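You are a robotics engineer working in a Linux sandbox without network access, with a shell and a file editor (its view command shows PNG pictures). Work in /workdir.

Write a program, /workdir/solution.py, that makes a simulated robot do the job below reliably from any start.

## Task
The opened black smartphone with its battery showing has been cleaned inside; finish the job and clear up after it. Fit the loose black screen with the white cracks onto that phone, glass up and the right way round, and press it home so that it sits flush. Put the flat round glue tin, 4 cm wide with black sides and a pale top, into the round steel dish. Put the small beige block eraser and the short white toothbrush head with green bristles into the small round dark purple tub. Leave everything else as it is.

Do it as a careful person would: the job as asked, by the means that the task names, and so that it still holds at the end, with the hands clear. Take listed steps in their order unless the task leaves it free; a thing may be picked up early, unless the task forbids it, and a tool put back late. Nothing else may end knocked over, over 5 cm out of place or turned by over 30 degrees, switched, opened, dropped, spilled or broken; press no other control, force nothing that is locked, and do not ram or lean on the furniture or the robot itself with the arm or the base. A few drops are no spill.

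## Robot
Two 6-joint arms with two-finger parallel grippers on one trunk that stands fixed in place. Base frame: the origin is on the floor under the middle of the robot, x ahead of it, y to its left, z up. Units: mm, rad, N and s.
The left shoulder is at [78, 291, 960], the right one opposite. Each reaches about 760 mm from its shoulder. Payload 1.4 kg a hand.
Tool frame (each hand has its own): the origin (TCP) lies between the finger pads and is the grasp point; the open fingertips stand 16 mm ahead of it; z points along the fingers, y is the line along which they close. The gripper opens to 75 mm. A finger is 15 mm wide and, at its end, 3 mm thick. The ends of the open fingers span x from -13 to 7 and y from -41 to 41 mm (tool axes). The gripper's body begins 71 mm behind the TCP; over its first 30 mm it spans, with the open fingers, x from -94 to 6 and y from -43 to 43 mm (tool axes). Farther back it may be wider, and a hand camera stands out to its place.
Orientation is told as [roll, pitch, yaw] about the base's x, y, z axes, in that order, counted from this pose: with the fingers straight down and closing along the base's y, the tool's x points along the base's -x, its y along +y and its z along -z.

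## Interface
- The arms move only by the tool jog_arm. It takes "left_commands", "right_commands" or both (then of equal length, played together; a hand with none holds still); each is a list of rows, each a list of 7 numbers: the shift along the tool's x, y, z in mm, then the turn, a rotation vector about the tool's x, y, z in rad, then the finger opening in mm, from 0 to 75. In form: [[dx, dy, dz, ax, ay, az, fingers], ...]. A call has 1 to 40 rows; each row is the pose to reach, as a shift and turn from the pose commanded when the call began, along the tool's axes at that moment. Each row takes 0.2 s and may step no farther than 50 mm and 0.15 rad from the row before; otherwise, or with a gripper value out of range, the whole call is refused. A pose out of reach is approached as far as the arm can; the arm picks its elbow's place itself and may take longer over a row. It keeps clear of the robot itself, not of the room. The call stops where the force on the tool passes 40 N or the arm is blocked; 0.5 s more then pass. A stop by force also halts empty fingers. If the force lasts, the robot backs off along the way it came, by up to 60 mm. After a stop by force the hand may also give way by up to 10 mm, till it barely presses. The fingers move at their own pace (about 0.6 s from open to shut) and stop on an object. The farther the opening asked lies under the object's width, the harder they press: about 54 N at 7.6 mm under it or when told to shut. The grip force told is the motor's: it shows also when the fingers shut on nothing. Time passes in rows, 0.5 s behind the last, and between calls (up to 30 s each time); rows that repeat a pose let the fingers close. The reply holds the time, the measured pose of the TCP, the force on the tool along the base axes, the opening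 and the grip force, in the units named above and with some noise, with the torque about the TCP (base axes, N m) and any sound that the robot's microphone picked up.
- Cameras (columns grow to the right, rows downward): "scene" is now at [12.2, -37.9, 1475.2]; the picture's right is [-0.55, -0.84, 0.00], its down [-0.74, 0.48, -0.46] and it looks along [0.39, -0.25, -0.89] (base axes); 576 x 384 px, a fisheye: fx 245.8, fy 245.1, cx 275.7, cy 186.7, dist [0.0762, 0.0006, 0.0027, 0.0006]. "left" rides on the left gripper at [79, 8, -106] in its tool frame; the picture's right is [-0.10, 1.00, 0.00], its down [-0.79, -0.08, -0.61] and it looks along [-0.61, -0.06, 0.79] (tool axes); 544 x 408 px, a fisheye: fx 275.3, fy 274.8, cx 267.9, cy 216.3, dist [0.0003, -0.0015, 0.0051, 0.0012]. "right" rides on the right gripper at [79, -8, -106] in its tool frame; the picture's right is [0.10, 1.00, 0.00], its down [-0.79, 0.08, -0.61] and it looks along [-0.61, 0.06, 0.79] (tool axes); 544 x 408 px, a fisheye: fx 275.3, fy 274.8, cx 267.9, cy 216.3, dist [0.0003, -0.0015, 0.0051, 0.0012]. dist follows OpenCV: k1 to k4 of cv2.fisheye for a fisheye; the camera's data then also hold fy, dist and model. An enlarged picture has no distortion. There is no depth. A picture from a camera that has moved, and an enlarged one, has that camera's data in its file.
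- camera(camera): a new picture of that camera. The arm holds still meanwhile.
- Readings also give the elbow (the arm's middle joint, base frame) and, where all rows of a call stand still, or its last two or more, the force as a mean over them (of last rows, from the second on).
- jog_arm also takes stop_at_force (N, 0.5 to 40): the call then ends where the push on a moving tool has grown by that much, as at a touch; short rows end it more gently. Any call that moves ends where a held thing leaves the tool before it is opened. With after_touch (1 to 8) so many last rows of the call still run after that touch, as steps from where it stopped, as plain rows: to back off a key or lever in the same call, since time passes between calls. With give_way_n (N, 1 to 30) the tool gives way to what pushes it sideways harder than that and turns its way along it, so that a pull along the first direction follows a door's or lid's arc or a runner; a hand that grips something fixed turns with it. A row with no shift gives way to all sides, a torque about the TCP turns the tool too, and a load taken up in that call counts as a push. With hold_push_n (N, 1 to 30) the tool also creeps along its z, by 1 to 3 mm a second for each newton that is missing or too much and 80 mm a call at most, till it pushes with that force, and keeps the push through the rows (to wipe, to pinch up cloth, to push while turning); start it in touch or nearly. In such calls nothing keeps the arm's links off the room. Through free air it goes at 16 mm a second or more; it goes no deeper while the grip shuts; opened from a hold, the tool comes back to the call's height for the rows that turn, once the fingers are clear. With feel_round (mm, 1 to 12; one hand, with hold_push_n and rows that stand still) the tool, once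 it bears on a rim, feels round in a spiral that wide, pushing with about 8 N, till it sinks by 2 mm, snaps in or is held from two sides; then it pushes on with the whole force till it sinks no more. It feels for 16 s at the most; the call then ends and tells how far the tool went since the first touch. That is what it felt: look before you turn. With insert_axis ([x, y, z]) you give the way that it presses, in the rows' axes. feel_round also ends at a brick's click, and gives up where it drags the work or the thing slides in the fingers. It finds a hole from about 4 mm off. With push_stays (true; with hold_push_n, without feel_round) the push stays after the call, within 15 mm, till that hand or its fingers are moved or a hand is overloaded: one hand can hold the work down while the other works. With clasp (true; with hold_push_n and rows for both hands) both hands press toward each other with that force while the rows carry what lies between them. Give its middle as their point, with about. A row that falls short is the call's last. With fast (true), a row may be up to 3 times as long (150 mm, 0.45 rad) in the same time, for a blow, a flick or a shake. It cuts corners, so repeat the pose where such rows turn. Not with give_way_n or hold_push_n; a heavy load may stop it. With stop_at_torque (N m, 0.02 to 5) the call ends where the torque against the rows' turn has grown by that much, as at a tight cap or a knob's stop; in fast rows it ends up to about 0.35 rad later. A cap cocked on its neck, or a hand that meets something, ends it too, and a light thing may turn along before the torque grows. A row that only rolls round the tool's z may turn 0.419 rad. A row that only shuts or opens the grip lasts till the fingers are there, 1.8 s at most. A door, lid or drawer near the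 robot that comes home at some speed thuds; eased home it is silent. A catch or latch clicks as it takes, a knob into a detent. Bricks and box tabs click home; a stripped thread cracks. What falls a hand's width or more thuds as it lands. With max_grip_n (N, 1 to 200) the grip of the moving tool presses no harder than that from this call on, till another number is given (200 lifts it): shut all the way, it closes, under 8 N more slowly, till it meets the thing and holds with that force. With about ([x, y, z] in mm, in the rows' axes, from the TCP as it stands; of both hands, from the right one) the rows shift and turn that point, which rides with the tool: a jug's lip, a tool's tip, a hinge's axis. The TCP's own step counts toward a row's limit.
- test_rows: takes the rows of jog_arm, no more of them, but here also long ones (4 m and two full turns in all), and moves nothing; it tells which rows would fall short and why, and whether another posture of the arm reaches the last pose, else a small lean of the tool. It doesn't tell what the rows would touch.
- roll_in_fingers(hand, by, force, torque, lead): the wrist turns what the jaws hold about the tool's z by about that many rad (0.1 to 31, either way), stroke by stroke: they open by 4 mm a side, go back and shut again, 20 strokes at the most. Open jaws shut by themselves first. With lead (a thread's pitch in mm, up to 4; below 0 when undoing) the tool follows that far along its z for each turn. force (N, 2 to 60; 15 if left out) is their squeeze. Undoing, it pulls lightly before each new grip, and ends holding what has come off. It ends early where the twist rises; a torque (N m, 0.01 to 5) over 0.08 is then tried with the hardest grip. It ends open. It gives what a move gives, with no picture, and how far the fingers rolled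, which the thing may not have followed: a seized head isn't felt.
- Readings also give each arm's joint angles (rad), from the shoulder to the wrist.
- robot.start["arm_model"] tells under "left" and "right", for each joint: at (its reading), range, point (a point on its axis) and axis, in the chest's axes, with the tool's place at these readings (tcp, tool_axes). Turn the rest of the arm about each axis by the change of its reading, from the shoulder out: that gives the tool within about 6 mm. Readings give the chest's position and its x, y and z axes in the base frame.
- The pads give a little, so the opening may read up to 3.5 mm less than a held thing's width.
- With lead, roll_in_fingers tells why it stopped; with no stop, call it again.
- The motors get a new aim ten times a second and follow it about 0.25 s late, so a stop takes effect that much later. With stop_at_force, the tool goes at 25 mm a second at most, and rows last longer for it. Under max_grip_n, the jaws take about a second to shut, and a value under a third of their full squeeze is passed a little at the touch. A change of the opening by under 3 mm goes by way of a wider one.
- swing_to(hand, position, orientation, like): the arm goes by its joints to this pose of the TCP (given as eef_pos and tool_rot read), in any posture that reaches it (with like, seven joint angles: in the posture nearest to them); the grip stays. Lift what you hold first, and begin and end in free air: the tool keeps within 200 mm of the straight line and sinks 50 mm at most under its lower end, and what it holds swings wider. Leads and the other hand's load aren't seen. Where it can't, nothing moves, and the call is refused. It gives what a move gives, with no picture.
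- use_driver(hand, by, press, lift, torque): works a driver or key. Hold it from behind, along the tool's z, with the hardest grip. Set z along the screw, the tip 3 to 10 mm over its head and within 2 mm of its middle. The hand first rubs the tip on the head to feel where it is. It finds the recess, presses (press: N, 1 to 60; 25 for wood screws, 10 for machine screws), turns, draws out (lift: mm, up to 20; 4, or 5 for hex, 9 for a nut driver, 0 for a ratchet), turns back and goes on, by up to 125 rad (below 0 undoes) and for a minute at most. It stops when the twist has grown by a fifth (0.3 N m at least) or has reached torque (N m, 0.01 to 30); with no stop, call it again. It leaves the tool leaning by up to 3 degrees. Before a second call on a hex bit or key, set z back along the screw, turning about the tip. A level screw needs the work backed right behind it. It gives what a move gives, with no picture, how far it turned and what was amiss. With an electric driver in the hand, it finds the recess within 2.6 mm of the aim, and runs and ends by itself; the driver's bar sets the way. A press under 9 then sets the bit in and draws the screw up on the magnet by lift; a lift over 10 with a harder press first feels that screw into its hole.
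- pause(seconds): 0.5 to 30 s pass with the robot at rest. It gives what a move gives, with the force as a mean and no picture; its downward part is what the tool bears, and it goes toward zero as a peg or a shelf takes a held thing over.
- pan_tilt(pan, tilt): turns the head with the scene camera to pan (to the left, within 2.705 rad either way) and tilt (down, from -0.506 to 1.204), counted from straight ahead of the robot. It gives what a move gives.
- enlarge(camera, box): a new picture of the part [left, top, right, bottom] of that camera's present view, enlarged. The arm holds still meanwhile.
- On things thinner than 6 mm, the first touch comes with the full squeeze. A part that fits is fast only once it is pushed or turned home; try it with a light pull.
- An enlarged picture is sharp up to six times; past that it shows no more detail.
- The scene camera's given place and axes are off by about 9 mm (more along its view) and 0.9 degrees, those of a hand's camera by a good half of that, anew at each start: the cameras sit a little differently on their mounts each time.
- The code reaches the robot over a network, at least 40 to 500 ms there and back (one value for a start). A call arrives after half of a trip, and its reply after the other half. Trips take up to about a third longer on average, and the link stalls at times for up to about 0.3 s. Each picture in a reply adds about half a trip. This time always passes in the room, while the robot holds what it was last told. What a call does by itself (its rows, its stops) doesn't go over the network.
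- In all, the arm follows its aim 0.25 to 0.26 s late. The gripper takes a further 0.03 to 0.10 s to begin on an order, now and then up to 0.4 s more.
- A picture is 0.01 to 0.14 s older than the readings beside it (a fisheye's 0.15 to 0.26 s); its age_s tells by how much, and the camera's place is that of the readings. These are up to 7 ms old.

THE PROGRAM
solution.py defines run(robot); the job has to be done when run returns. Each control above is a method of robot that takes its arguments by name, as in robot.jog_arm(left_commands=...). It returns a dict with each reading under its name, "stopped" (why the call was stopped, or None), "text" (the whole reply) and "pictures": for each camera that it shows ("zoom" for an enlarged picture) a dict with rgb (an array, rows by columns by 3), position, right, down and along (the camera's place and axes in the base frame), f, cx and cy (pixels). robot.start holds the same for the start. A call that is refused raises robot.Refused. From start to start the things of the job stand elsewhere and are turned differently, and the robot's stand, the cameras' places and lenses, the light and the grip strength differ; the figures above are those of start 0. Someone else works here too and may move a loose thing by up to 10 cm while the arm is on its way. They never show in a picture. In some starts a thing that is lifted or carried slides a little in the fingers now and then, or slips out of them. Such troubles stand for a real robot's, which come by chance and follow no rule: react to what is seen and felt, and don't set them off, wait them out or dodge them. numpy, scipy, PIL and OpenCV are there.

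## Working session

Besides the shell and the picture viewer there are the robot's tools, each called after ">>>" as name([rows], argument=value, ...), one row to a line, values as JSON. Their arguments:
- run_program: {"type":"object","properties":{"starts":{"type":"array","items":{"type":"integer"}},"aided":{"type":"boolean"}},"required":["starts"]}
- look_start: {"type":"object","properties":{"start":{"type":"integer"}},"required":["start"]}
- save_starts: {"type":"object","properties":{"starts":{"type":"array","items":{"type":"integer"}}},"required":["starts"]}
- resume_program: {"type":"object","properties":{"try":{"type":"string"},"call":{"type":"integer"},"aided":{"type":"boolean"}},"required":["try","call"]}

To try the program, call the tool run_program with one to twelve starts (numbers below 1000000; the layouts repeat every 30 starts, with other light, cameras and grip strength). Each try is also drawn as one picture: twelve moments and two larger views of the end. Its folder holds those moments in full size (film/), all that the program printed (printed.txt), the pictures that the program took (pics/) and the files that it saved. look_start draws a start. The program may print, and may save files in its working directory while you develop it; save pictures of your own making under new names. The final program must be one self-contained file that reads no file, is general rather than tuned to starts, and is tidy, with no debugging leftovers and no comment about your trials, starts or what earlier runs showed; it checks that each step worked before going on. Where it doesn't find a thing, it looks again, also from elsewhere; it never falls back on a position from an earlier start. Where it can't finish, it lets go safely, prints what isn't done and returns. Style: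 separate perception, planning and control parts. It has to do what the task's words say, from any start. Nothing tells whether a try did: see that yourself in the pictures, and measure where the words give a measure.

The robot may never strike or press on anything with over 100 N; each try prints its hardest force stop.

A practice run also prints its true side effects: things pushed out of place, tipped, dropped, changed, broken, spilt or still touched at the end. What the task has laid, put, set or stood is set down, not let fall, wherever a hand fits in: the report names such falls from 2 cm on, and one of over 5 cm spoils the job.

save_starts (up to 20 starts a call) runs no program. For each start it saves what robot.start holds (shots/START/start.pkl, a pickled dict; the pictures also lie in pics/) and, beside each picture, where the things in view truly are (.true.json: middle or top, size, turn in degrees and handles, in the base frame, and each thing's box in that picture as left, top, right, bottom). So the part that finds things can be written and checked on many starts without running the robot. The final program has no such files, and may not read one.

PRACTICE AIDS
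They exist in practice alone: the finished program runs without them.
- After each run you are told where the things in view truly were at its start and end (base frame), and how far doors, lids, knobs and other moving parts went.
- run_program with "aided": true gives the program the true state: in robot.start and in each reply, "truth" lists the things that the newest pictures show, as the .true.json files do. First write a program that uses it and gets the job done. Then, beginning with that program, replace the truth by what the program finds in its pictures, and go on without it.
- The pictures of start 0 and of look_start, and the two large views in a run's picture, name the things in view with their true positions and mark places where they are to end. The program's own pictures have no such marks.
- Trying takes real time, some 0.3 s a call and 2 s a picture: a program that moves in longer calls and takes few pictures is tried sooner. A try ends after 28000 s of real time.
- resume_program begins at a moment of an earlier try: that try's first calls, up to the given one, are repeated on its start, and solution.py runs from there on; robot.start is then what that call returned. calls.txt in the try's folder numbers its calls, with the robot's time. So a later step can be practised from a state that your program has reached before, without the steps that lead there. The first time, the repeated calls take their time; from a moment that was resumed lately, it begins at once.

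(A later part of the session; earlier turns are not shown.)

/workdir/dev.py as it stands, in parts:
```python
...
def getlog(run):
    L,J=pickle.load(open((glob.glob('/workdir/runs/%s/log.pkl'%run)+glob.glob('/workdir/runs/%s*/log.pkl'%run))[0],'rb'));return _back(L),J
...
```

```bash
cd /workdir; ls runs/041_start60/pics | tr '\n' ' '; echo; ls runs/041_start60/film; sed -n 100,135p runs/041_start60/calls.txt; cat runs/041_start61/printed.txt; cat parts/x_debug.py; cat mont.py; cat brief.sh
```

```text
000_left.json 000_left.png 000_right.json 000_right.png 000_scene.json 000_scene.png 005_zoom.json 005_zoom.png 007_zoom.json 007_zoom.png 013_zoom.json 013_zoom.png 015_zoom.json 015_zoom.png 018_scene.json 018_scene.png 019_zoom.json 019_zoom.png 020_zoom.json 020_zoom.png 021_zoom.json 021_zoom.png 022_zoom.json 022_zoom.png 023_zoom.json 023_zoom.png 024_zoom.json 024_zoom.png 027_left.json 027_left.png 032_right.json 032_right.png 037_right.json 037_right.png 038_zoom.json 038_zoom.png 042_right.json 042_right.png 043_zoom.json 043_zoom.png 052_right.json 052_right.png 053_zoom.json 053_zoom.png 060_right.json 060_right.png 061_zoom.json 061_zoom.png 069_right.json 069_right.png 070_zoom.json 070_zoom.png 073_right.json 073_right.png 074_zoom.json 074_zoom.png 076_right.json 076_right.png 077_zoom.json 077_zoom.png 083_right.json 083_right.png 084_zoom.json 084_zoom.png 091_right.json 091_right.png 092_zoom.json 092_zoom.png 099_right.json 099_right.png 100_zoom.json 100_zoom.png 112_zoom.json 112_zoom.png 113_zoom.json 113_zoom.png 114_zoom.json 114_zoom.png 115_zoom.json 115_zoom.png 116_zoom.json 116_zoom.png 117_zoom.json 117_zoom.png 120_left.json 120_left.png 124_zoom.json 124_zoom.png 125_zoom.json 125_zoom.png 126_zoom.json 126_zoom.png 127_zoom.json 127_zoom.png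 128_zoom.json 128_zoom.png 129_zoom.json 129_zoom.png 132_left.json 132_left.png 134_left.json 134_left.png 144_left.json 144_left.png 153_zoom.json 153_zoom.png 154_zoom.json 154_zoom.png 155_zoom.json 155_zoom.png 156_zoom.json 156_zoom.png 157_zoom.json 157_zoom.png 158_zoom.json 158_zoom.png 159_zoom.json 159_zoom.png 161_zoom.json 161_zoom.png 162_zoom.json 162_zoom.png 163_zoom.json 163_zoom.png 164_zoom.json 164_zoom.png 165_zoom.json 165_zoom.png 168_left.json 168_left.png 170_left.json 170_left.png 172_left.json 172_left.png 176_right.json 176_right.png 178_right.json 178_right.png 181_right.json 181_right.png 185_right.json 185_right.png 187_right.json 187_right.png 198_right.json 198_right.png 208_zoom.json 208_zoom.png 209_zoom.json 209_zoom.png 210_zoom.json 210_zoom.png 211_zoom.json 211_zoom.png 212_zoom.json 212_zoom.png 213_zoom.json 213_zoom.png 215_left.json 215_left.png 218_left.json 218_left.png 235_left.json 235_left.png 242_zoom.json 242_zoom.png 243_zoom.json 243_zoom.png 244_zoom.json 244_zoom.png 245_zoom.json 245_zoom.png 246_zoom.json 246_zoom.png 247_zoom.json 247_zoom.png 248_zoom.json 248_zoom.png 250_zoom.json 250_zoom.png 251_zoom.json 251_zoom.png 252_zoom.json 252_zoom.png 253_zoom.json 253_zoom.png 254_zoom.json 254_zoom.png 256_left.json 256_left.png 259_left.json 259_left.png 261_left.json 261_left.png 265_right.json 265_right.png 267_right.json 267_right.png 269_right.json 269_right.png 
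00_0s.png
01_25s.png
02_56s.png
03_77s.png
04_99s.png
05_124s.png
06_165s.png
07_214s.png
08_273s.png
09_325s.png
10_414s.png
11_492s.png
100 175.6 s jog_arm
101 175.6 s enlarge
102 175.7 s enlarge
103 175.8 s enlarge
104 175.9 s enlarge
105 176.0 s enlarge
106 176.1 s enlarge
107 191.9 s jog_arm
108 191.9 s camera
109 195.0 s jog_arm
110 195.1 s camera
111 197.0 s jog_arm
112 198.2 s jog_arm
113 200.2 s jog_arm
114 201.3 s jog_arm
115 202.5 s jog_arm
116 203.7 s jog_arm
117 206.4 s jog_arm
118 212.3 s jog_arm
119 212.3 s camera
120 214.2 s jog_arm
121 219.9 s jog_arm
122 221.7 s jog_arm
123 223.3 s jog_arm
124 225.7 s jog_arm
125 233.4 s jog_arm
126 233.5 s enlarge
127 233.6 s enlarge
128 233.7 s enlarge
129 233.8 s enlarge
130 233.9 s enlarge
131 234.0 s enlarge
132 241.1 s enlarge
133 241.2 s enlarge
134 241.4 s enlarge
135 241.5 s enlarge
Starting over: the dish has moved
Not done: the tin is not in the dish


import pickle
np.set_printoptions(precision=2,suppress=True,linewidth=200)
LOG=[];JOINTS=[]
def _plain(a):
    if isinstance(a,View): return {'_view':{k:(v.copy() if hasattr(v,'copy') else v) for k,v in a.__dict__.items()}}
    if isinstance(a,(list,tuple)): return [_plain(x) for x in a]
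    if isinstance(a,dict): return {k:_plain(x) for k,x in a.items()}
    if isinstance(a,np.ndarray): return a.copy()
    if isinstance(a,(str,int,float,bool,type(None),np.generic)): return a
    return None
def KEEP(*a):
    LOG.append(_plain(a))
def TRACE(h):
    r=h.reply
    JOINTS.append((h.side,h.command.copy(),h.joints(),h.sag.copy(),r[h.side+'_ft_force'],np.array(r[h.side+'_joint angles'])[h.nominal.used],h.reading(),h.nominal.forward(h.command),r[h.side+'_wrist_torque']))
    extra=[l for l in r['text'].split('\n') if not l.startswith(('clock','left_','right_','chest','head pan')) and 'joints allow' not in l]
    if extra or r['stopped']: SAY('!!',r['clock'],r['stopped'],extra)
def DUMP():
    pickle.dump((LOG,JOINTS),open('log.pkl','wb'))
def six(T): return np.r_[T[:3,3],np.degrees(turn_vector(T[:3,:3]))]
def truth(r,*names):
    return [(t['name'][-6:],t.get('centre'),t.get('yaw'),t.get('tilt'),t.get('foot_top_z')) for t in r.get('truth',[]) if t['name'] in names]

NAMES={'phone':'cracked phone','screen':'cracked screen','tin':'UV glue tin','eraser':'rubber eraser','brush':'toothbrush head','tub':'screw tub','dish':'steel parts dish'}
LINES=[];MARK=[0]
def SAY(*a):
    LINES.append(' '.join(str(np.round(x,1)) if isinstance(x,np.ndarray) else str(x) for x in a))
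def TR(h,*names):
    r=h.reply
    if 'truth' not in r: return ''
    t1=[]
    if not all(any(x['name']==NAMES[n] for x in r['truth']) for n in names): t1=h.robot.camera(camera='scene').get('truth',[])
    t={x['name']:x for x in list(h.reply.get('truth',[]))+list(t1)}
    return ' '.join('%s=%s'%(n,(t[NAMES[n]].get('centre'),t[NAMES[n]].get('yaw'),t[NAMES[n]].get('tilt'),t[NAMES[n]].get('foot_top_z')) if NAMES[n] in t else None) for n in names).replace('.0','')
def SURVEY(s):
    SAY('SURVEY',*['%s %s'%(n,np.round(np.r_[F[:3,3],np.degrees(yaw_of(F))]).astype(int)) for n,F in s.things.items()])
    SAY('  scores',*[('%s %.2f'%(k[1],k[3]) if k[0]=='find' else 'slab %s %.2f/%.2f'%tuple(k[1:])) for k in LOG[MARK[0]:] if k[0] in('find','slab')]);MARK[0]=len(LOG)
_run=run
def run(robot):
    try: _run(robot)
    finally:
        DUMP();open('say.txt','w').write('\n'.join(LINES)+'\n')
import sys,cv2,numpy as np
def mont(files,out,cols=3,size=None):
    ims=[cv2.imread(f) if isinstance(f,str) else f for f in files]
    if size: ims=[cv2.resize(i,(size,int(size*i.shape[0]/i.shape[1])),interpolation=cv2.INTER_AREA if size<i.shape[1] else cv2.INTER_CUBIC) for i in ims]
    h=max(i.shape[0] for i in ims);w=max(i.shape[1] for i in ims)
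    rows=(len(ims)+cols-1)//cols
    M=np.zeros((rows*h,cols*w,3),np.uint8)
    for k,i in enumerate(ims):
        if i.ndim==2:i=cv2.cvtColor(i,cv2.COLOR_GRAY2BGR)
        M[k//cols*h:k//cols*h+i.shape[0],k%cols*w:k%cols*w+i.shape[1]]=i
    cv2.imwrite(out,M)
if __name__=='__main__':
    mont(sys.argv[4:],sys.argv[1],int(sys.argv[2]),int(sys.argv[3]) or None)
#!/bin/bash
# brief.sh run-number: condensed trace
for r in /workdir/runs/$1_start*; do echo "== ${r##*/}"; grep -E '^(calib|HALTED|!!|closing|width|pressed|lowered|close: )' $r/say.txt | grep -v 'held thing left.*\[' | sed -E 's/ (phone|tin|eraser|brush|tub|dish|screen)=.*//; s/\[ +/[/g; s/ +/ /g; s/(calib [0-9.]+).*/\1/; s/(lowered \[[^]]*\]).*/\1/; s/(pressed [0-9]).*/\1/; s/!! [0-9.]+ None//' | cut -c1-70 | tr '\n' '|'; echo; done
```

```bash
cd /workdir; P=runs/041_start60/pics; python3 mont.py v/m.png 3 544 $P/120_left.png $P/132_left.png $P/134_left.png $P/144_left.png runs/041_start60/film/07_214s.png runs/041_start60/film/08_273s.png; cat $P/144_left.json; cat $P/134_left.json
```

```text
{"position": [526.2, 107.7, 852.1], "right": [0.4715, 0.8811, 0.0361], "down": [0.1178, -0.1035, 0.9877], "along": [0.874, -0.4615, -0.1526], "f": 275.3, "cx": 267.9, "cy": 216.3, "fy": 274.8, "dist": [0.0003, -0.0015, 0.0051, 0.0012], "model": "fisheye", "age_s": 0.226}{"position": [373.7, 0.0, 888.3], "right": [-0.5608, 0.8278, 0.018], "down": [0.4799, 0.3072, 0.8218], "along": [0.6746, 0.4695, -0.5695], "f": 275.3, "cx": 267.9, "cy": 216.3, "fy": 274.8, "dist": [0.0003, -0.0015, 0.0051, 0.0012], "model": "fisheye", "age_s": 0.217}
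```

View /workdir/v/m.png

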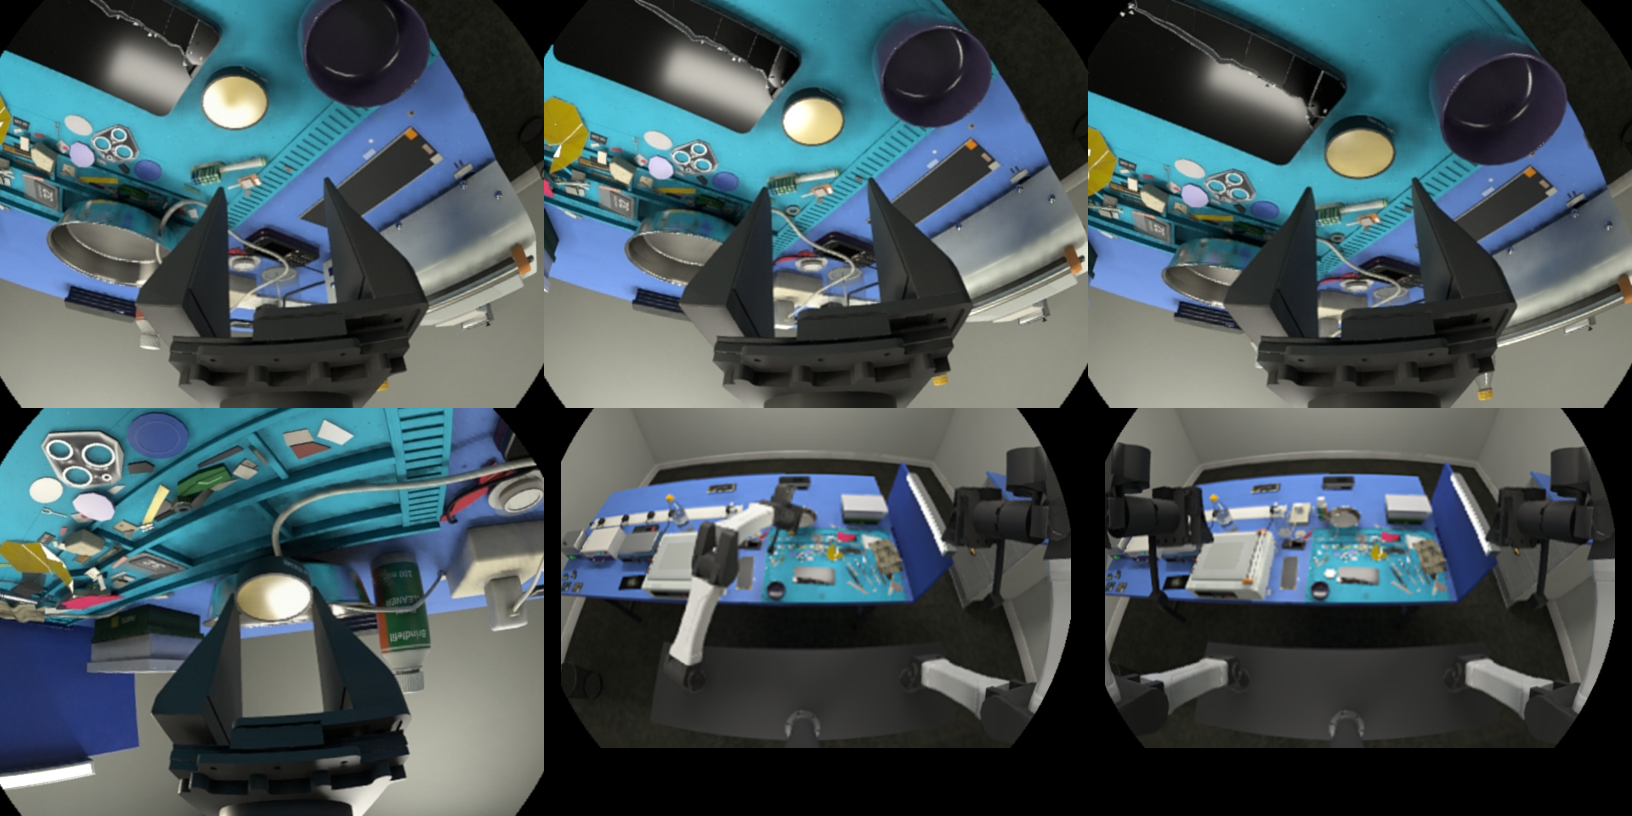

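```bash
cd /workdir; cp -r parts v/parts_run041; grep -n "def way" -A14 v/parts_ctx7/p6_plan.py; grep -n "def lift" -A7 v/parts_ctx7/p6_plan.py; grep -n "def carry" -A22 v/parts_ctx7/p8_job.py; grep -h -E "^carried" runs/039_start*/say.txt | head -40; ./mk.sh
```

```text
79:    def way(self, start, goal, points, margin=9.0):
80-        """Poses that carry points, given in the tool's axes, low over the bench from start to goal."""
81-        count = int(distance(start, goal) / 12) + 2
82-        frames = [between(start, goal, part) for part in np.linspace(0, 1, count)]
83-        needs = np.array([self.lift(apply(frame, points), margin) for frame in frames])
84-        steps = np.abs(np.subtract.outer(np.arange(count), np.arange(count)))
85-        return [raised(frame, lift) for frame, lift in zip(frames, np.max(needs - 8 * steps, axis=1))]
86-
87-
88-@dataclass
89-class Item:
90-    """A small thing to put away. Its places count from the pose that its finder gives."""
91-
92-    name: str
93-    body: np.ndarray      # points on its surface
73:    def lift(self, points, margin):
74-        """How far points have to be raised to pass over everything."""
75-        needs = [np.max((top + margin - points[:, 2])[shape(points) < 1.5 * margin], initial=0)
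76-                 for shape, top in self.solids.values()]
77-        return max([MAT + 8 + margin - points[:, 2].min(), 0] + needs)
78-
79-    def way(self, start, goal, points, margin=9.0):
80-        """Poses that carry points, given in the tool's axes, low over the bench from start to goal."""
119:    def carry(self, goal):
120-        """Carries the thing low over the bench to a pose, or to just above it."""
121-        points = np.vstack([gripper_points(self.item.width), self.held])
122-        self.hand.move(*self.obstacles.way(self.hand.pose(), goal, points), pace=18)
123-        self.check_hold()
124-
125-    def check_hold(self):
126-        if not self.hand.holding():
127-            raise Halted(f"the {self.item.name} has slipped out")
128-
129-    def put(self):
130-        hand, item = self.hand, self.item
131-        holder = self.survey.things[item.holder]
132-        height = holder[2, 3] + 8 - apply(holder @ self.plan.release, self.held)[:, 2].min()
133-        self.carry(raised(holder @ self.plan.release, height))
134-        SAY('carried', apply(hand.pose(), self.held).mean(0), TR(hand, item.name))  #dbg
135-        release = self.see_holder() @ self.plan.release
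136-        hand.settle(raised(release, height - 3), 1.5, pace=8, tries=3)
137-        self.check_hold()
138-        hand.move(release, pace=6, learn=0)
139-        hand.settle(release, 2.5, tries=2)
140-        KEEP('release', item.name, hand.picture(), hand.pose(), self.held)  #dbg
141-        SAY('lowered', hand.miss(release)[:3], apply(hand.pose(), self.held).mean(0), 'low', apply(hand.pose(), self.held)[:, 2].min(), TR(hand, item.name, item.holder))  #dbg
carried [634.4  38.  827.2] 
carried [367.  100.3 810.8] 
carried [360.1 106.3 824.2] 
carried [595.8  52.8 830.7] 
carried [339.8 101.6 808.2] 
carried [335.2 106.8 828.1] 
carried [637.2  47.2 827.7] 
carried [380.3  99.5 809.3] 
carried [375.5 105.2 825.7] 
carried [599.4  46.  827.2] 
carried [350.  101.5 809.3] 
carried [342.4 107.5 825.4] 
carried [645.  101.6 829.2] 
carried [391.6 161.1 812.3] 
carried [385.8 164.1 826.6] 
carried [592.5  98.5 829.8] 
carried [337.4 155.4 814.2] 
carried [331.8 160.5 829.3] 
carried [586.9  39.6 827. ] 
carried [336.3  94.2 808.9] 
carried [329.  100.2 827.7] 
carried [654.3  79.1 825.2] 
carried [386.3 138.5 813.3] 
carried [379.2 142.2 828.2] 
carried [605.9  89.  828.3] 
carried [355.2 142.5 810.7] 
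carried [346.4 149.3 829. ] 
carried [585.7  90.2 828.8] 
carried [330.2 148.1 812.7] 
carried [324.8 153.3 826.7] 
```

>>> run_program(starts=[60,61], aided=true)

```text
start 60: the program ran to its end; ended at 290 s after 163 calls; force stops 0; side effects: none; picture: runs/042_start60/film.png
truly, at the start (base frame, mm): cracked phone middle [459.0, -44.0, 766.0], turned -93.0 degrees; UV glue tin middle [465.0, 95.0, 768.0], turned -90.0 degrees; screw dish top [658.0, 35.0, 784.0], turned -90.0 degrees; rubber eraser middle [581.0, -55.0, 773.0], turned -90.0 degrees; screw tub middle [386.0, 94.0, 781.0], turned 5.0 degrees; toothbrush head middle [523.0, 94.0, 769.0], turned -43.0 degrees; abrasive pad middle [408.0, -363.0, 767.0], turned -91.0 degrees; data plug middle [391.0, -331.0, 768.0], turned 165.0 degrees; tape wad middle [391.0, 292.0, 761.0], turned -90.0 degrees; backlight panel middle [476.0, 225.0, 761.0], turned -177.0 degrees; cracked screen middle [383.0, -40.0, 765.0], turned -92.0 degrees; glue crumb middle [397.0, -269.0, 764.0], turned -90.0 degrees; back film middle [469.0, -346.0, 766.0], turned -90.0 degrees; flux syringe plunger middle [437.0, -290.0, 766.0], slid to 0.0 (shut 0.0, open 19.0); charging port flex middle [534.0, 116.0, 766.0], turned -118.0 degrees; laminator power switch middle [347.0, 425.0, 809.0], turned to -12.0 degrees (shut -12.0, open 12.0)
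truly, at the end (base frame, mm): cracked phone middle [459.0, -44.0, 766.0], turned -93.0 degrees; UV glue tin middle [646.0, 39.0, 790.0], turned -157.0 degrees; screw dish top [658.0, 35.0, 784.0], turned -90.0 degrees; rubber eraser middle [386.0, 93.0, 773.0], turned -63.0 degrees; screw tub middle [386.0, 94.0, 781.0], turned 5.0 degrees; toothbrush head middle [385.0, 96.0, 784.0], turned -24.0 degrees; laminator lid middle [486.0, 452.0, 861.0], turned to -0.0 degrees (shut 0.0, open 100.0); tape wad middle [391.0, 292.0, 761.0], turned -90.0 degrees; contact strip middle [388.0, 279.0, 760.0], turned -90.0 degrees; contact strip middle [394.0, 277.0, 760.0], turned -90.0 degrees; data plug middle [391.0, -331.0, 768.0], turned 165.0 degrees; glue crumb middle [397.0, -269.0, 764.0], turned -90.0 degrees; abrasive pad middle [408.0, -363.0, 767.0], turned -91.0 degrees; vacuum laminator middle [485.0, 452.0, 806.0], turned -90.0 degrees; flux syringe plunger middle [437.0, -290.0, 766.0], slid to 0.0 (shut 0.0, open 19.0); steel spatula middle [408.0, -204.0, 765.0], turned 54.0 degrees
truly, parts that move: flux syringe plunger slides from 0 (shut) to 19 (open) mm: 0 at the start, 0 to 0 on the way, 0 at the end; laminator power switch turns from -12 (shut) to 12 (open) degrees: -12 at the start, -12 to -12 on the way, -12 at the end; steel tweezers arm turns from 3 (shut) to 0 (open) degrees: 3 at the start, 3 to 3 on the way, 3 at the end; laminator lid turns from 0 (shut) to 100 (open) degrees: -0 at the start, -0 to -0 on the way, -0 at the end; laminator start button slides from 0 (shut) to 2 (open) mm: -0 at the start, -0 to -0 on the way, -0 at the end; black tweezers arm turns from 3 (shut) to 0 (open) degrees: 3 at the start, 3 to 3 on the way, 3 at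 the end; glue syringe plunger slides from 0 (shut) to 19 (open) mm: 0 at the start, 0 to 0 on the way, 0 at the end
The job is done.

start 61: the program ran to its end; ended at 443 s after 204 calls; force stops 0; side effects: screw dish was pushed out of place; picture: runs/042_start61/film.png
truly, at the start (base frame, mm): cracked phone middle [459.0, -44.0, 766.0], turned -93.0 degrees; UV glue tin middle [465.0, 95.0, 768.0], turned -90.0 degrees; screw dish top [658.0, 35.0, 784.0], turned -90.0 degrees; rubber eraser middle [581.0, -55.0, 773.0], turned -90.0 degrees; screw tub middle [396.0, 93.0, 780.0], turned -3.0 degrees; toothbrush head middle [523.0, 94.0, 769.0], turned -43.0 degrees; cracked screen middle [383.0, -40.0, 765.0], turned -92.0 degrees; steel spatula middle [408.0, -204.0, 765.0], turned 54.0 degrees; black tweezers arm middle [446.0, -199.0, 767.0], turned to 3.0 degrees (shut 3.0, open 0.0); black tweezers middle [453.0, -195.0, 764.0], turned 29.0 degrees; phone battery middle [458.0, -54.0, 766.0], turned -93.0 degrees; glue crumb middle [397.0, -269.0, 764.0], turned -90.0 degrees; tape wad middle [391.0, 292.0, 761.0], turned -90.0 degrees; glue syringe plunger middle [467.0, -208.0, 766.0], slid to 0.0 (shut 0.0, open 19.0); glue syringe middle [499.0, -189.0, 766.0], turned -150.0 degrees; backlight panel middle [476.0, 225.0, 761.0], turned -177.0 degrees
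truly, at the end (base frame, mm): cracked phone middle [458.0, -42.0, 766.0], turned -91.0 degrees; UV glue tin middle [466.0, 100.0, 770.0], turned -89.0 degrees; screw dish top [721.0, 11.0, 782.0], turned -90.0 degrees; rubber eraser middle [393.0, 96.0, 773.0], turned -68.0 degrees; screw tub middle [397.0, 96.0, 780.0], turned -3.0 degrees; toothbrush head middle [396.0, 100.0, 783.0], turned -36.0 degrees; laminator power switch middle [347.0, 425.0, 809.0], turned to -12.0 degrees (shut -12.0, open 12.0); laminator lid middle [486.0, 452.0, 861.0], turned to -0.0 degrees (shut 0.0, open 100.0); laminator start button middle [351.0, 470.0, 810.0], slid to -0.0 (shut 0.0, open 2.0); data plug middle [391.0, -331.0, 768.0], turned 165.0 degrees; glue crumb middle [397.0, -269.0, 764.0], turned -90.0 degrees; abrasive pad middle [408.0, -363.0, 767.0], turned -91.0 degrees; flux syringe plunger middle [437.0, -290.0, 766.0], slid to 0.0 (shut 0.0, open 19.0); tape wad middle [391.0, 292.0, 761.0], turned -90.0 degrees; contact strip middle [388.0, 279.0, 760.0], turned -90.0 degrees; steel spatula middle [408.0, -204.0, 765.0], turned 54.0 degrees
truly, parts that move: black tweezers arm turns from 3 (shut) to 0 (open) degrees: 3 at the start, 3 to 3 on the way, 3 at the end; glue syringe plunger slides from 0 (shut) to 19 (open) mm: 0 at the start, 0 to 0 on the way, 0 at the end; flux syringe plunger slides from 0 (shut) to 19 (open) mm: 0 at the start, 0 to 0 on the way, 0 at the end; laminator power switch turns from -12 (shut) to 12 (open) degrees: -12 at the start, -12 to -12 on the way, -12 at the end; laminator lid turns from 0 (shut) to 100 (open) degrees: -0 at the start, -0 to -0 on the way, -0 at the end; laminator start button slides from 0 (shut) to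 2 (open) mm: -0 at the start, -0 to -0 on the way, -0 at the end; steel tweezers arm turns from 3 (shut) to 0 (open) degrees: 3 at the start, 3 to 3 on the way, 3 at the end
Starting over: the dish has moved
Not done: the tin is not in the dish
```

```bash
cd /workdir; for s in 60 61; do echo == $s; grep -nE "PLAN tin|sight tin|at grip|width|carried|holder dish|lowered|HALTED|  cal |SURVEY|calib|!!" runs/042_start$s/say.txt | cut -c1-260 | head -32; done
```

```text
== 60
1:calib 0.91 [  82.2    5.5 -114.3]
2:calib 0.9 [  84.3   -9.1 -113.1]
3:SURVEY screen [389 -31 766  89] phone [466 -34 770  87] tin [471 105 774   0] eraser [593 -46 772   0] brush [527 106 766 -42] tub [391 103 797   0] dish [667  46 812   0]
6:  cal left [-0.1 -0.   0.  -0.6  2.   0.3] [-0.   4.5 -0.8] left [-0.   0.1 -0. ]
8:  cal right [ 0.4 -0.1 -0.  -3.6  0.9 -3.3] [-7.8  9.7 -0.9] left [-0.   0.1 -0. ]
11:  cal right [ 0.5  0.  -0.  -3.   0.6 -3. ] [-2.6  8.5  0. ] left [-0.1 -0.3 -0.4]
19:width 69.2
30:!! 129.5 None ['heard: snap']
32:SURVEY screen [466 -34 772  87] tin [471 105 774   0] eraser [593 -46 772   0] brush [527 107 766 -42] tub [391 103 797   0] dish [667  46 812   0]
34:PLAN tin ('left', np.float64(0.75), 0.35, 0)
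36:  cal left [-0.6 -0.   0.  -0.2  2.2 -0.5] [ 0.5 -0.2 -0.5] left [-0.2 -0.1  0.6]
37:sight tin d [ 0.1  0.  -0. ] mis 0.1
40:at grip [ 0.  -0.6  0.4] toe [471.8 104.3 765.1] tin=([465, 95, 768], -90, 0, [763, 774])
41:width 40.7 tin=([466, 94, 769], -90, 0, [763, 774])
42:carried [651.7  54.  829.7] tin=([642, 41, 825], -154, 25, [808, 843])
43:holder dish None
45:lowered [-4.5 -1.5 -0. ] [655.1  49.4 803.1] low 788.7543939919536 tin=([647, 39, 799], -154, 26, [781, 817]) dish=([658, 35, 791], -90, 0, [770, 812])
47:SURVEY screen [466 -34 772  87] tin [675  52 774   0] eraser [593 -46 772   0] brush [527 107 766 -42] tub [391 103 797   0] dish [667  46 812   0]
51:  cal right [ 0.5  0.2 -0.  -3.   0.2 -3.2] [-2.3  7.3  1. ] left [ 0.3 -1.3 -0.4]
55:at grip [ 0.2 -0.3 -0.4] toe [585.4 -44.5 771.8] eraser=([581, -55, 773], -90, 7, [767, 779])
56:width 25.8 eraser=([582, -56, 773], -87, 9, [766, 779])
57:carried [389.1 102.9 810.2] eraser=([388, 90, 812], -62, 9, [806, 819])
59:lowered [-1.1 -0.4  0.1] [389.4 106.2 781.8] low 773.5428702741914 eraser=([388, 94, 784], -62, 8, [777, 790]) tub=([386, 94, 781], 5, 2, [763, 799])
61:SURVEY screen [466 -34 772  87] tin [675  52 774   0] eraser [395 102 772   0] brush [527 107 766 -42] tub [391 103 797   0] dish [667  46 812   0]
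65:  cal left [-0.1  0.   0.  -0.   1.8  0.3] [3.2 4.7 0.1] left [-0.1  0.6 -0.3]
69:at grip [ 0.9  0.5 -1.1] toe [525.2 105.6 764.5] brush=([523, 94, 769], -43, 0, [763, 776])
70:width 9.0 brush=([525, 94, 769], -43, 2, [763, 776])
71:carried [383.9 107.6 829.1] brush=([388, 97, 827], -31, 35, [804, 851])
73:lowered [-0.8  0.3 -1. ] [383.8 106.4 796.3] low 771.8732673579175 brush=([388, 96, 795], -31, 35, [771, 818]) tub=([386, 94, 781], 5, 2, [763, 799])
75:SURVEY screen [466 -34 772  87] tin [675  52 774   0] brush [397 109 766 -26] tub [391 103 797   0] dish [667  46 812   0]
== 61
1:calib 0.93 [  77.     7.7 -104.2]
2:calib 0.91 [  80.4   -9.6 -108.9]
3:SURVEY screen [414 -43 766  88] phone [495 -42 770  87] tin [499  98 774   0] eraser [626 -58 772   0] brush [558 100 766 -42] tub [427  97 797   0] dish [696  38 812   0]
6:  cal left [-0.2 -0.4 -0.1 -4.3  0.3  0.3] [5.8 5.8 4. ] left [0.  0.1 0.1]
8:  cal right [-0.2 -0.2 -0.  -1.2  1.2  0.4] [19.4 -4.9  4.6] left [ 0.1 -0.1  0.1]
11:  cal right [-0.4 -0.  -0.1  0.   0.2  0.1] [28.6 -4.8  3.7] left [ 0.3  0.9 -1.6]
17:width 69.1
27:!! 132.1 None ['heard: snap']
29:SURVEY screen [497 -48 772  87] tin [499  98 774   0] eraser [626 -58 772   0] brush [558 100 766 -42] tub [427  97 797   0] dish [696  38 812   0]
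31:PLAN tin ('left', np.float64(-0.05), 0.6, 0)
33:  cal left [-0.3 -0.6 -0.1 -2.8 -0.2 -0.1] [15.   3.4  0.9] left [ 0.  -0.8 -1.9]
34:sight tin d [ 0.4 -0.   0. ] mis 0.5
38:at grip [-2.1  0.4 -2.4] toe [499.7  98.7 768.8] tin=([465, 95, 768], -90, 0, [763, 774])
39:width 40.7 tin=([466, 100, 768], -89, 0, [763, 774])
40:carried [676.1  47.8 811.6] tin=([641, 46, 801], -110, 13, [790, 812])
41:holder dish None
43:HALTED the dish has moved
44:SURVEY screen [497 -48 772  87] tin [500 104 774   0] eraser [626 -58 772   0] brush [558 100 766 -42] tub [427  97 797   0]
46:SURVEY screen [497 -48 772  87] tin [500 104 774   0] eraser [626 -58 772   0] brush [558 100 766 -42] tub [427  97 797   0]
49:SURVEY screen [497 -48 772  87] tin [500 104 774   0] eraser [626 -58 772   0] brush [558 100 766 -42] tub [427  97 797   0]
52:  cal left [-0.5 -0.8 -0.2 -2.8 -0.1 -0.1] [12.   1.8  0.8] left [-0.7 -0.8  4.1]
53:SURVEY screen [497 -48 772  87] tin [500 104 774   0] eraser [626 -58 772   0] brush [558 100 766 -42] tub [427  97 797   0]
56:SURVEY screen [497 -48 772  87] tin [500 104 774   0] eraser [626 -58 772   0] brush [558 100 766 -42] tub [427  97 797   0]
59:  cal right [-0.6  0.  -0.2 -0.1  0.1 -0.2] [27.4 -5.4  4.8] left [-0.9 -0.5  1.5]
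60:SURVEY screen [497 -48 772  87] tin [500 104 774   0] eraser [626 -58 772   0] brush [558 100 766 -42] tub [427  97 797   0]
63:  cal right [-0.5  0.1 -0.2 -0.2  0.5 -0.1] [25.1 -4.4  5.9] left [-1.6  0.6  2.4]
64:SURVEY screen [497 -48 772  87] tin [500 104 774   0] eraser [626 -58 772   0] brush [558 100 766 -42] tub [427  97 797   0]
67:  cal right [-0.3  0.2 -0.2 -0.1  0.1  0.2] [27.9 -6.2  6.8] left [1.  0.3 1. ]
68:SURVEY screen [497 -48 772  87] tin [500 104 774   0] eraser [626 -58 772   0] brush [558 100 766 -42] tub [427  97 797   0]
72:  cal right [-0.1  0.3 -0.3 -0.   0.1  0.5] [28.8 -6.8  6.5] left [ 5.2  1.3 -4.6]
77:at grip [-1.  -0.1 -0.6] toe [618.8 -53.9 775.9] eraser=([581, -55, 773], -90, 7, [767, 779])
78:width 26.0 eraser=([582, -54, 773], -91, 8, [766, 779])
```

```bash
cd /workdir; cat dev.py; cat parts/p0_geom.py; cat runs/042_start61/calls.txt | sed -n 95,135p | tr '\n' ';'
```

```text
import glob,pickle,sys,time
KEPT=[]
def KEEP(*a): KEPT.append(a)
def SAY(*a): print(*a)
for _f in sorted(glob.glob('/workdir/parts/p[0-9]*.py')): exec(compile(open(_f).read(),_f,'exec'))
from mont import mont
np.set_printoptions(precision=3,suppress=True,linewidth=200)
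rpy=lambda r:Rotation.from_euler('xyz',r).as_matrix()@DOWN
tool=lambda r,h:pose(rpy(r[h+'_tool_rot']),r[h+'_eef_pos'])
six=lambda T:np.r_[T[:3,3],np.degrees(turn_vector(T[:3,:3]))]
def draw(view,pts,im=None,col=(0,0,255),k=1):
    if im is None: im=cv2.resize(view.rgb[...,::-1].copy(),None,fx=k,fy=k,interpolation=cv2.INTER_CUBIC)
    for u,v in view.project(pts):
        if abs(u)<5000 and abs(v)<5000: cv2.circle(im,(int(((u+.5)*k-.5)*16),int(((v+.5)*k-.5)*16)),10,col,-1,cv2.LINE_AA,4)
    return im
def calib(log,h):
    vs=[]
    for hh,r,z in log['fing']:
        if hh==h:
            v=View(z);v.pose=vs[0][0].pose if vs else inverse(tool(r,h))@v.pose
            if r[h+'_width']>30: vs.append((v,finger_outline(r[h+'_width'])))
    F,sh=fit_outline(vs,np.eye(4),np.array([5,5,5,.007,.007,.007]),(12,7,3,1.5,.8),brightness)
    return inverse(F)@vs[0][0].pose,sh
def box_outline(frame,eye,L,W,H,c):
    o=Outline.rectangle(L,W,c);e=apply(inverse(frame),eye)
    o.points[np.sum((e-o.points)*o.outward,1)>0,2]=-H
    return o
def _back(a):
    if isinstance(a,dict) and '_view' in a:
        v=View.__new__(View);v.__dict__.update(a['_view']);return v
    if isinstance(a,list): return [_back(x) for x in a]
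    if isinstance(a,dict): return {k:_back(x) for k,x in a.items()}
    return a
def getlog(run):
    L,J=pickle.load(open((glob.glob('/workdir/runs/%s/log.pkl'%run)+glob.glob('/workdir/runs/%s*/log.pkl'%run))[0],'rb'));return _back(L),J
def bgr(v,g=1.0):
    a=np.clip(v.rgb,0,255)[...,::-1]
    return (255*(a/255.)**g).astype(np.uint8)
"""Fits a cracked screen onto an opened phone, then puts a glue tin, an eraser and a brush head away.

Perception maps the bench with the head's camera, and places the hands' cameras on that map.
Planning chooses an arm, a grip and a clear way for each thing.
Control moves the soft arms by sight, checks every step, and starts a step over where it went wrong.
Lengths are in mm, angles in rad, and poses are 4 x 4 matrices.
"""

import copy
import itertools
from dataclasses import dataclass

import cv2
import numpy as np
from scipy.ndimage import gaussian_filter1d, map_coordinates
from scipy.optimize import least_squares, linprog
from scipy.spatial.transform import Rotation


# ======================================================================
# Geometry
# ======================================================================

DOWN = np.diag([-1.0, 1.0, -1.0])


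def pose(rotation=None, position=(0, 0, 0)):
    result = np.eye(4)
    if rotation is not None:
        result[:3, :3] = rotation
    result[:3, 3] = position
    return result


def inverse(frame):
    return pose(frame[:3, :3].T, -frame[:3, :3].T @ frame[:3, 3])


def turn(vector):
    return cv2.Rodrigues(np.asarray(vector, float))[0]


def turn_vector(rotation):
    return Rotation.from_matrix(rotation).as_rotvec()


def step(six):
    """The pose made of a shift (first three numbers) and a rotation vector."""
    return pose(turn(six[3:]), six[:3])


def apply(frame, points):
    return np.asarray(points, float) @ frame[:3, :3].T + frame[:3, 3]


def level(x, y, z, yaw=0.0):
    return pose(turn([0, 0, yaw]), (x, y, z))


def raised(frame, height):
    return pose(frame[:3, :3], frame[:3, 3] + [0, 0, height])


def slid(frame, eye, z):
    """A pose moved along the line of sight from an eye to the height z."""
    return pose(frame[:3, :3], eye + (frame[:3, 3] - eye) * (z - eye[2]) / (frame[2, 3] - eye[2]))


def apart(a, b):
    """How far apart two poses are in the plan."""
    return float(np.linalg.norm(a[:2, 3] - b[:2, 3]))


def distance(a, b):
    """How far apart two poses are, in mm; a turn counts as the sweep of a long lever."""
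    return max(np.linalg.norm(b[:3, 3] - a[:3, 3]), 250 * np.linalg.norm(turn_vector(b[:3, :3] @ a[:3, :3].T)))


def between(a, b, part):
    spin = turn_vector(b[:3, :3] @ a[:3, :3].T)
    return pose(turn(spin * part) @ a[:3, :3], a[:3, 3] + (b[:3, 3] - a[:3, 3]) * part)


def yaw_of(frame):
    return float(np.arctan2(frame[1, 0], frame[0, 0]))


def wrap(angle, period=2 * np.pi):
    return (angle + period / 2) % period - period / 2


def pointing(yaw, tilt=0.0, lean=0.0):
    """Tool axes: fingers down, tilted forward about the closing line, leant sideways, then yawed."""
    return turn([0, 0, yaw]) @ turn([lean, 0, 0]) @ turn([0, -tilt, 0]) @ DOWN
95 181.6 s camera;96 183.4 s jog_arm;97 188.1 s jog_arm;98 190.2 s jog_arm;99 191.7 s jog_arm;100 194.4 s jog_arm;101 201.3 s jog_arm;102 201.5 s enlarge;103 201.7 s enlarge;104 202.0 s enlarge;105 202.4 s enlarge;106 202.6 s enlarge;107 202.9 s enlarge;108 209.6 s enlarge;109 209.9 s enlarge;110 210.2 s enlarge;111 210.4 s enlarge;112 210.7 s enlarge;113 210.9 s enlarge;114 224.0 s jog_arm;115 224.2 s camera;116 228.8 s jog_arm;117 229.0 s camera;118 234.7 s jog_arm;119 234.9 s camera;120 242.7 s jog_arm;121 249.0 s jog_arm;122 249.1 s camera;123 253.8 s jog_arm;124 254.0 s camera;125 259.9 s jog_arm;126 260.1 s camera;127 267.6 s jog_arm;128 275.9 s jog_arm;129 276.1 s camera;130 279.3 s jog_arm;131 279.5 s camera;132 281.7 s jog_arm;133 283.6 s jog_arm;134 284.9 s jog_arm;135 286.1 s jog_arm;
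```

```bash
cd /workdir; cat > t12.py <<'E'
from dev import *
for run in ('042_start60','042_start61'):
    L,J=getlog(run)
    print(run)
    k=0
    for i,(side,cmd,jt,sag,F,raw,rd,cf,tq) in enumerate(J):
        if side=='left' and rd[0,3]>400 and rd[2,3]<900 and k<16:
            k+=1
            print(i,'read',rd[:3,3].round(1),'cmd',cf[:3,3].round(1),'d',(rd[:3,3]-cf[:3,3]).round(1),'j',jt.round(2),'cmd-j mrad',(1000*(cmd-jt)).round(0),'sag',(1000*sag).round(0),'F',F)
E
python3 t12.py
```

```text
042_start60
47 read [462.5  94.1 849.1] cmd [465.4  94.9 845.8] d [-2.9 -0.8  3.3] j [0.49 0.75 1.3  1.   1.86 1.21] cmd-j mrad [-1. 11. -4. -7. 10.  7.] sag [-1.  8. -4.  1.  0.  2.] F [-3.4, 2.0, 1.2]
48 read [466.9  94.7 807.6] cmd [465.2  97.4 801. ] d [ 1.7 -2.7  6.6] j [0.48 0.79 1.4  0.83 1.85 1.2 ] cmd-j mrad [-4. 10.  9. -8. -1. -3.] sag [-2.  5. -3. -1.  2.  2.] F [-1.6, -0.2, 1.5]
49 read [466.7  94.6 796. ] cmd [464.5  96.4 788.6] d [ 2.2 -1.8  7.4] j [0.48 0.81 1.42 0.8  1.85 1.2 ] cmd-j mrad [ -1.  10.  13. -14.   1.  -0.] sag [-1.  3. -0. -3.  2.  2.] F [-0.3, -0.3, 1.8]
50 read [466.4  94.5 781.5] cmd [464.1  96.7 775.1] d [ 2.3 -2.2  6.4] j [0.48 0.83 1.44 0.75 1.86 1.2 ] cmd-j mrad [ -2.   9.  11. -11.  -1.  -3.] sag [-1.  2.  3. -6.  2.  2.] F [-0.8, -0.4, 1.0]
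51 read [467.   94.4 780.9] cmd [464.1  96.7 775.1] d [ 2.9 -2.3  5.8] j [0.48 0.83 1.44 0.74 1.85 1.2 ] cmd-j mrad [-1.  9.  8. -4.  0. -0.] sag [-1.  2.  3. -6.  2.  2.] F [3.6, -2.6, 1.8]
52 read [641.   42.9 840.9] cmd [642.3  43.9 837.3] d [-1.3 -1.   3.6] j [0.4  1.05 0.95 0.35 1.52 0.  ] cmd-j mrad [-3. 10. -6. -3. -4. -5.] sag [-1.  2.  3. -6.  2.  2.] F [-4.7, 1.7, 0.6]
53 read [641.8  40.9 843. ] cmd [642.7  40.  842.8] d [-0.9  0.9  0.2] j [0.41 1.05 0.95 0.35 1.52 0.  ] cmd-j mrad [ 1.  1.  2. -9. -2. -3.] sag [-1.  0.  1. -5.  1.  1.] F [0.3, -0.6, 0.6]
54 read [643.9  40.9 813.9] cmd [640.7  42.4 802.9] d [ 3.2 -1.5 11. ] j [0.4  1.09 1.   0.25 1.52 0.  ] cmd-j mrad [ 0. 14.  7. -3.  1. -5.] sag [-1.  1.  1. -6.  1.  1.] F [-6.6, 3.3, 2.0]
55 read [644.9  40.2 815. ] cmd [641.8  41.1 810.1] d [ 3.1 -0.9  4.9] j [0.4  1.09 1.   0.24 1.52 0.  ] cmd-j mrad [ 1.  3.  5.  7.  2. -4.] sag [-1.  1.  1. -6.  1.  1.] F [11.6, -6.7, 0.6]
56 read [643.9  38.4 814.1] cmd [641.1  41.5 809.3] d [ 2.8 -3.1  4.8] j [0.41 1.09 1.   0.24 1.52 0.  ] cmd-j mrad [-3. -1. 13.  2. -0.  0.] sag [-1.  1.  2. -4.  1.  1.] F [-5.7, 2.2, 1.3]
57 read [643.3  40.1 813.3] cmd [641.1  41.5 809.3] d [ 2.2 -1.4  4. ] j [0.41 1.09 1.   0.24 1.52 0.  ] cmd-j mrad [-1.  0. 11. -2. -0.  0.] sag [-1.  1.  4. -3.  1.  1.] F [2.0, -0.5, -0.6]
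58 read [642.6  41.3 840. ] cmd [645.1  40.6 853.7] d [ -2.5   0.7 -13.7] j [0.4  1.05 0.96 0.33 1.52 0.  ] cmd-j mrad [  1. -19.  -8.   8.   4.   2.] sag [-1.  1.  4. -3.  1.  1.] F [0.6, -1.0, -2.0]
76 read [516.5  97.8 848.3] cmd [515.3  97.8 842. ] d [1.2 0.  6.3] j [ 0.37  0.7   1.43  0.55  1.35 -0.33] cmd-j mrad [-0. 15. -2.  0. -4. -5.] sag [ 0.  4.  2. -2.  1.  2.] F [-1.4, 0.2, 0.8]
77 read [520.5  96.2 808.7] cmd [517.2  97.  799.9] d [ 3.3 -0.8  8.8] j [ 0.38  0.77  1.48  0.43  1.37 -0.32] cmd-j mrad [ 4. 13.  9. -8. 11.  4.] sag [-1.  3. -0. -1.  0.  1.] F [0.6, -0.2, 2.0]
78 read [519.6  95.8 790.1] cmd [515.9  95.6 782.2] d [3.7 0.2 7.9] j [ 0.38  0.8   1.5   0.37  1.37 -0.32] cmd-j mrad [ 7. 13.  6. -5. 13.  5.] sag [-0.  3.  2. -3.  3.  1.] F [0.5, 0.5, 2.8]
79 read [518.4  96.5 781.9] cmd [515.6  95.5 773.8] d [2.8 1.  8.1] j [ 0.38  0.82  1.51  0.35  1.38 -0.32] cmd-j mrad [  6.  14.   7. -13.   7.   5.] sag [ 1.  2.  3. -3.  5.  1.] F [-1.5, 1.5, 3.7]
042_start61
43 read [470.6  97.3 844.7] cmd [469.5  99.6 838.5] d [ 1.1 -2.3  6.2] j [0.51 0.55 1.7  0.43 1.81 0.38] cmd-j mrad [-1. 14.  0.  2.  8. 10.] sag [-0.  7. -4.  4. -1.  3.] F [-0.1, 0.1, 3.4]
44 read [468.8 102.1 806.4] cmd [467.  104.1 800.2] d [ 1.8 -2.   6.2] j [0.5  0.61 1.78 0.29 1.81 0.39] cmd-j mrad [-2. 11.  6. -6.  2.  7.] sag [-1.  5. -3.  3.  1.  4.] F [-0.7, -0.5, 1.8]
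45 read [467.4 100.3 786.8] cmd [464.8 101.8 780.6] d [ 2.6 -1.5  6.2] j [0.51 0.65 1.8  0.23 1.81 0.39] cmd-j mrad [  0.   9.  12. -14.   1.  -0.] sag [-1.  4. -1.  1.  1.  3.] F [0.8, 0.4, 2.0]
46 read [468.1 101.2 777.4] cmd [465.1 104.1 767.4] d [ 3.  -2.9 10. ] j [0.5  0.67 1.81 0.2  1.81 0.39] cmd-j mrad [ -2.  16.  19. -28.   0.   1.] sag [-1.  2.  2. -2.  1.  3.] F [-1.1, -0.3, 4.5]
47 read [468.2 101.4 777.5] cmd [466.5 102.1 772.7] d [ 1.7 -0.7  4.8] j [0.5  0.67 1.82 0.19 1.81 0.39] cmd-j mrad [ -1.   6.  14. -20.  -3.  -0.] sag [-1.  2.  2. -2.  1.  3.] F [1.6, -1.2, 2.8]
48 read [468.1 101.6 777.5] cmd [465.8 102.2 771.9] d [ 2.3 -0.6  5.6] j [0.5  0.67 1.82 0.18 1.81 0.39] cmd-j mrad [ -0.   6.  18. -25.  -5.  -2.] sag [-1.  2.  4. -4.  1.  3.] F [1.3, -1.1, 2.6]
49 read [467.9 101.2 777.2] cmd [464.7 102.3 766.9] d [ 3.2 -1.1 10.3] j [0.51 0.67 1.83 0.17 1.82 0.39] cmd-j mrad [-1. 24.  0. -6. -5.  0.] sag [-1.  3.  6. -6. -0.  2.] F [-5.2, 2.0, 5.3]
50 read [468.  101.5 777.2] cmd [464.8 103.  766.2] d [ 3.2 -1.5 11. ] j [0.51 0.67 1.83 0.17 1.82 0.39] cmd-j mrad [-3. 26. -1. -4. -8.  2.] sag [-1.  5.  5. -6. -1.  2.] F [-4.2, 1.4, 6.1]
51 read [468.3 103.9 776.9] cmd [464.8 103.  766.2] d [ 3.5  0.9 10.7] j [0.5  0.67 1.82 0.18 1.83 0.39] cmd-j mrad [ -1.  24.   2. -11. -17.   4.] sag [-1.  7.  4. -6. -2.  2.] F [-2.3, 1.1, 5.3]
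52 read [643.8  49.3 807.9] cmd [652.6  46.7 814.2] d [-8.8  2.6 -6.3] j [0.4  1.12 0.94 0.32 1.57 0.01] cmd-j mrad [ -3.   1.  -4. -41.  -5.  -1.] sag [-1.  7.  4. -6. -2.  2.] F [-4.3, 1.3, -0.8]
53 read [643.8  49.4 807.8] cmd [652.6  46.7 814.2] d [-8.8  2.7 -6.4] j [0.4  1.12 0.95 0.32 1.57 0.01] cmd-j mrad [ -3.   2.  -5. -40.  -5.  -2.] sag [-1.  4.  2. -9. -2.  3.] F [-4.1, 1.1, 0.5]
54 read [468.8 103.5 789.3] cmd [470.2 101.1 795. ] d [-1.4  2.4 -5.7] j [0.5  0.64 1.81 0.22 1.82 0.39] cmd-j mrad [  7. -11.  -4.   5.  12.   9.] sag [-1.  4.  2. -9. -2.  3.] F [4.6, -1.2, -1.6]
55 read [467.8 103.2 779.3] cmd [466.2 103.  770.6] d [1.6 0.2 8.7] j [0.51 0.66 1.82 0.19 1.83 0.39] cmd-j mrad [  3.  21.   2. -14.   4.   4.] sag [ 1.  3.  0. -6.  1.  3.] F [0.1, 0.6, 4.2]
56 read [467.2 105.2 777.2] cmd [466.2 103.  770.6] d [1.  2.2 6.6] j [0.51 0.67 1.82 0.19 1.84 0.39] cmd-j mrad [  3.  16.   3. -18.  -4.   5.] sag [ 1.  3.  0. -6.  1.  3.] F [-1.7, 1.6, 3.0]
57 read [468.9 105.  833.9] cmd [471.9 104.1 843. ] d [-3.   0.9 -9.1] j [0.51 0.56 1.74 0.38 1.84 0.39] cmd-j mrad [ -1. -16. -10.  10.   0.   0.] sag [ 1.  3.  0. -6.  1.  3.] F [0.3, 0.4, -1.9]
83 read [527.3 101.1 844.2] cmd [526.3 102.1 837. ] d [ 1.  -1.   7.2] j [ 0.36  0.72  1.43  0.51  1.35 -0.32] cmd-j mrad [-2. 15.  2. -4. -6. -8.] sag [-2.  4. -4.  1. -2.  0.] F [-1.3, -0.7, 2.0]
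```

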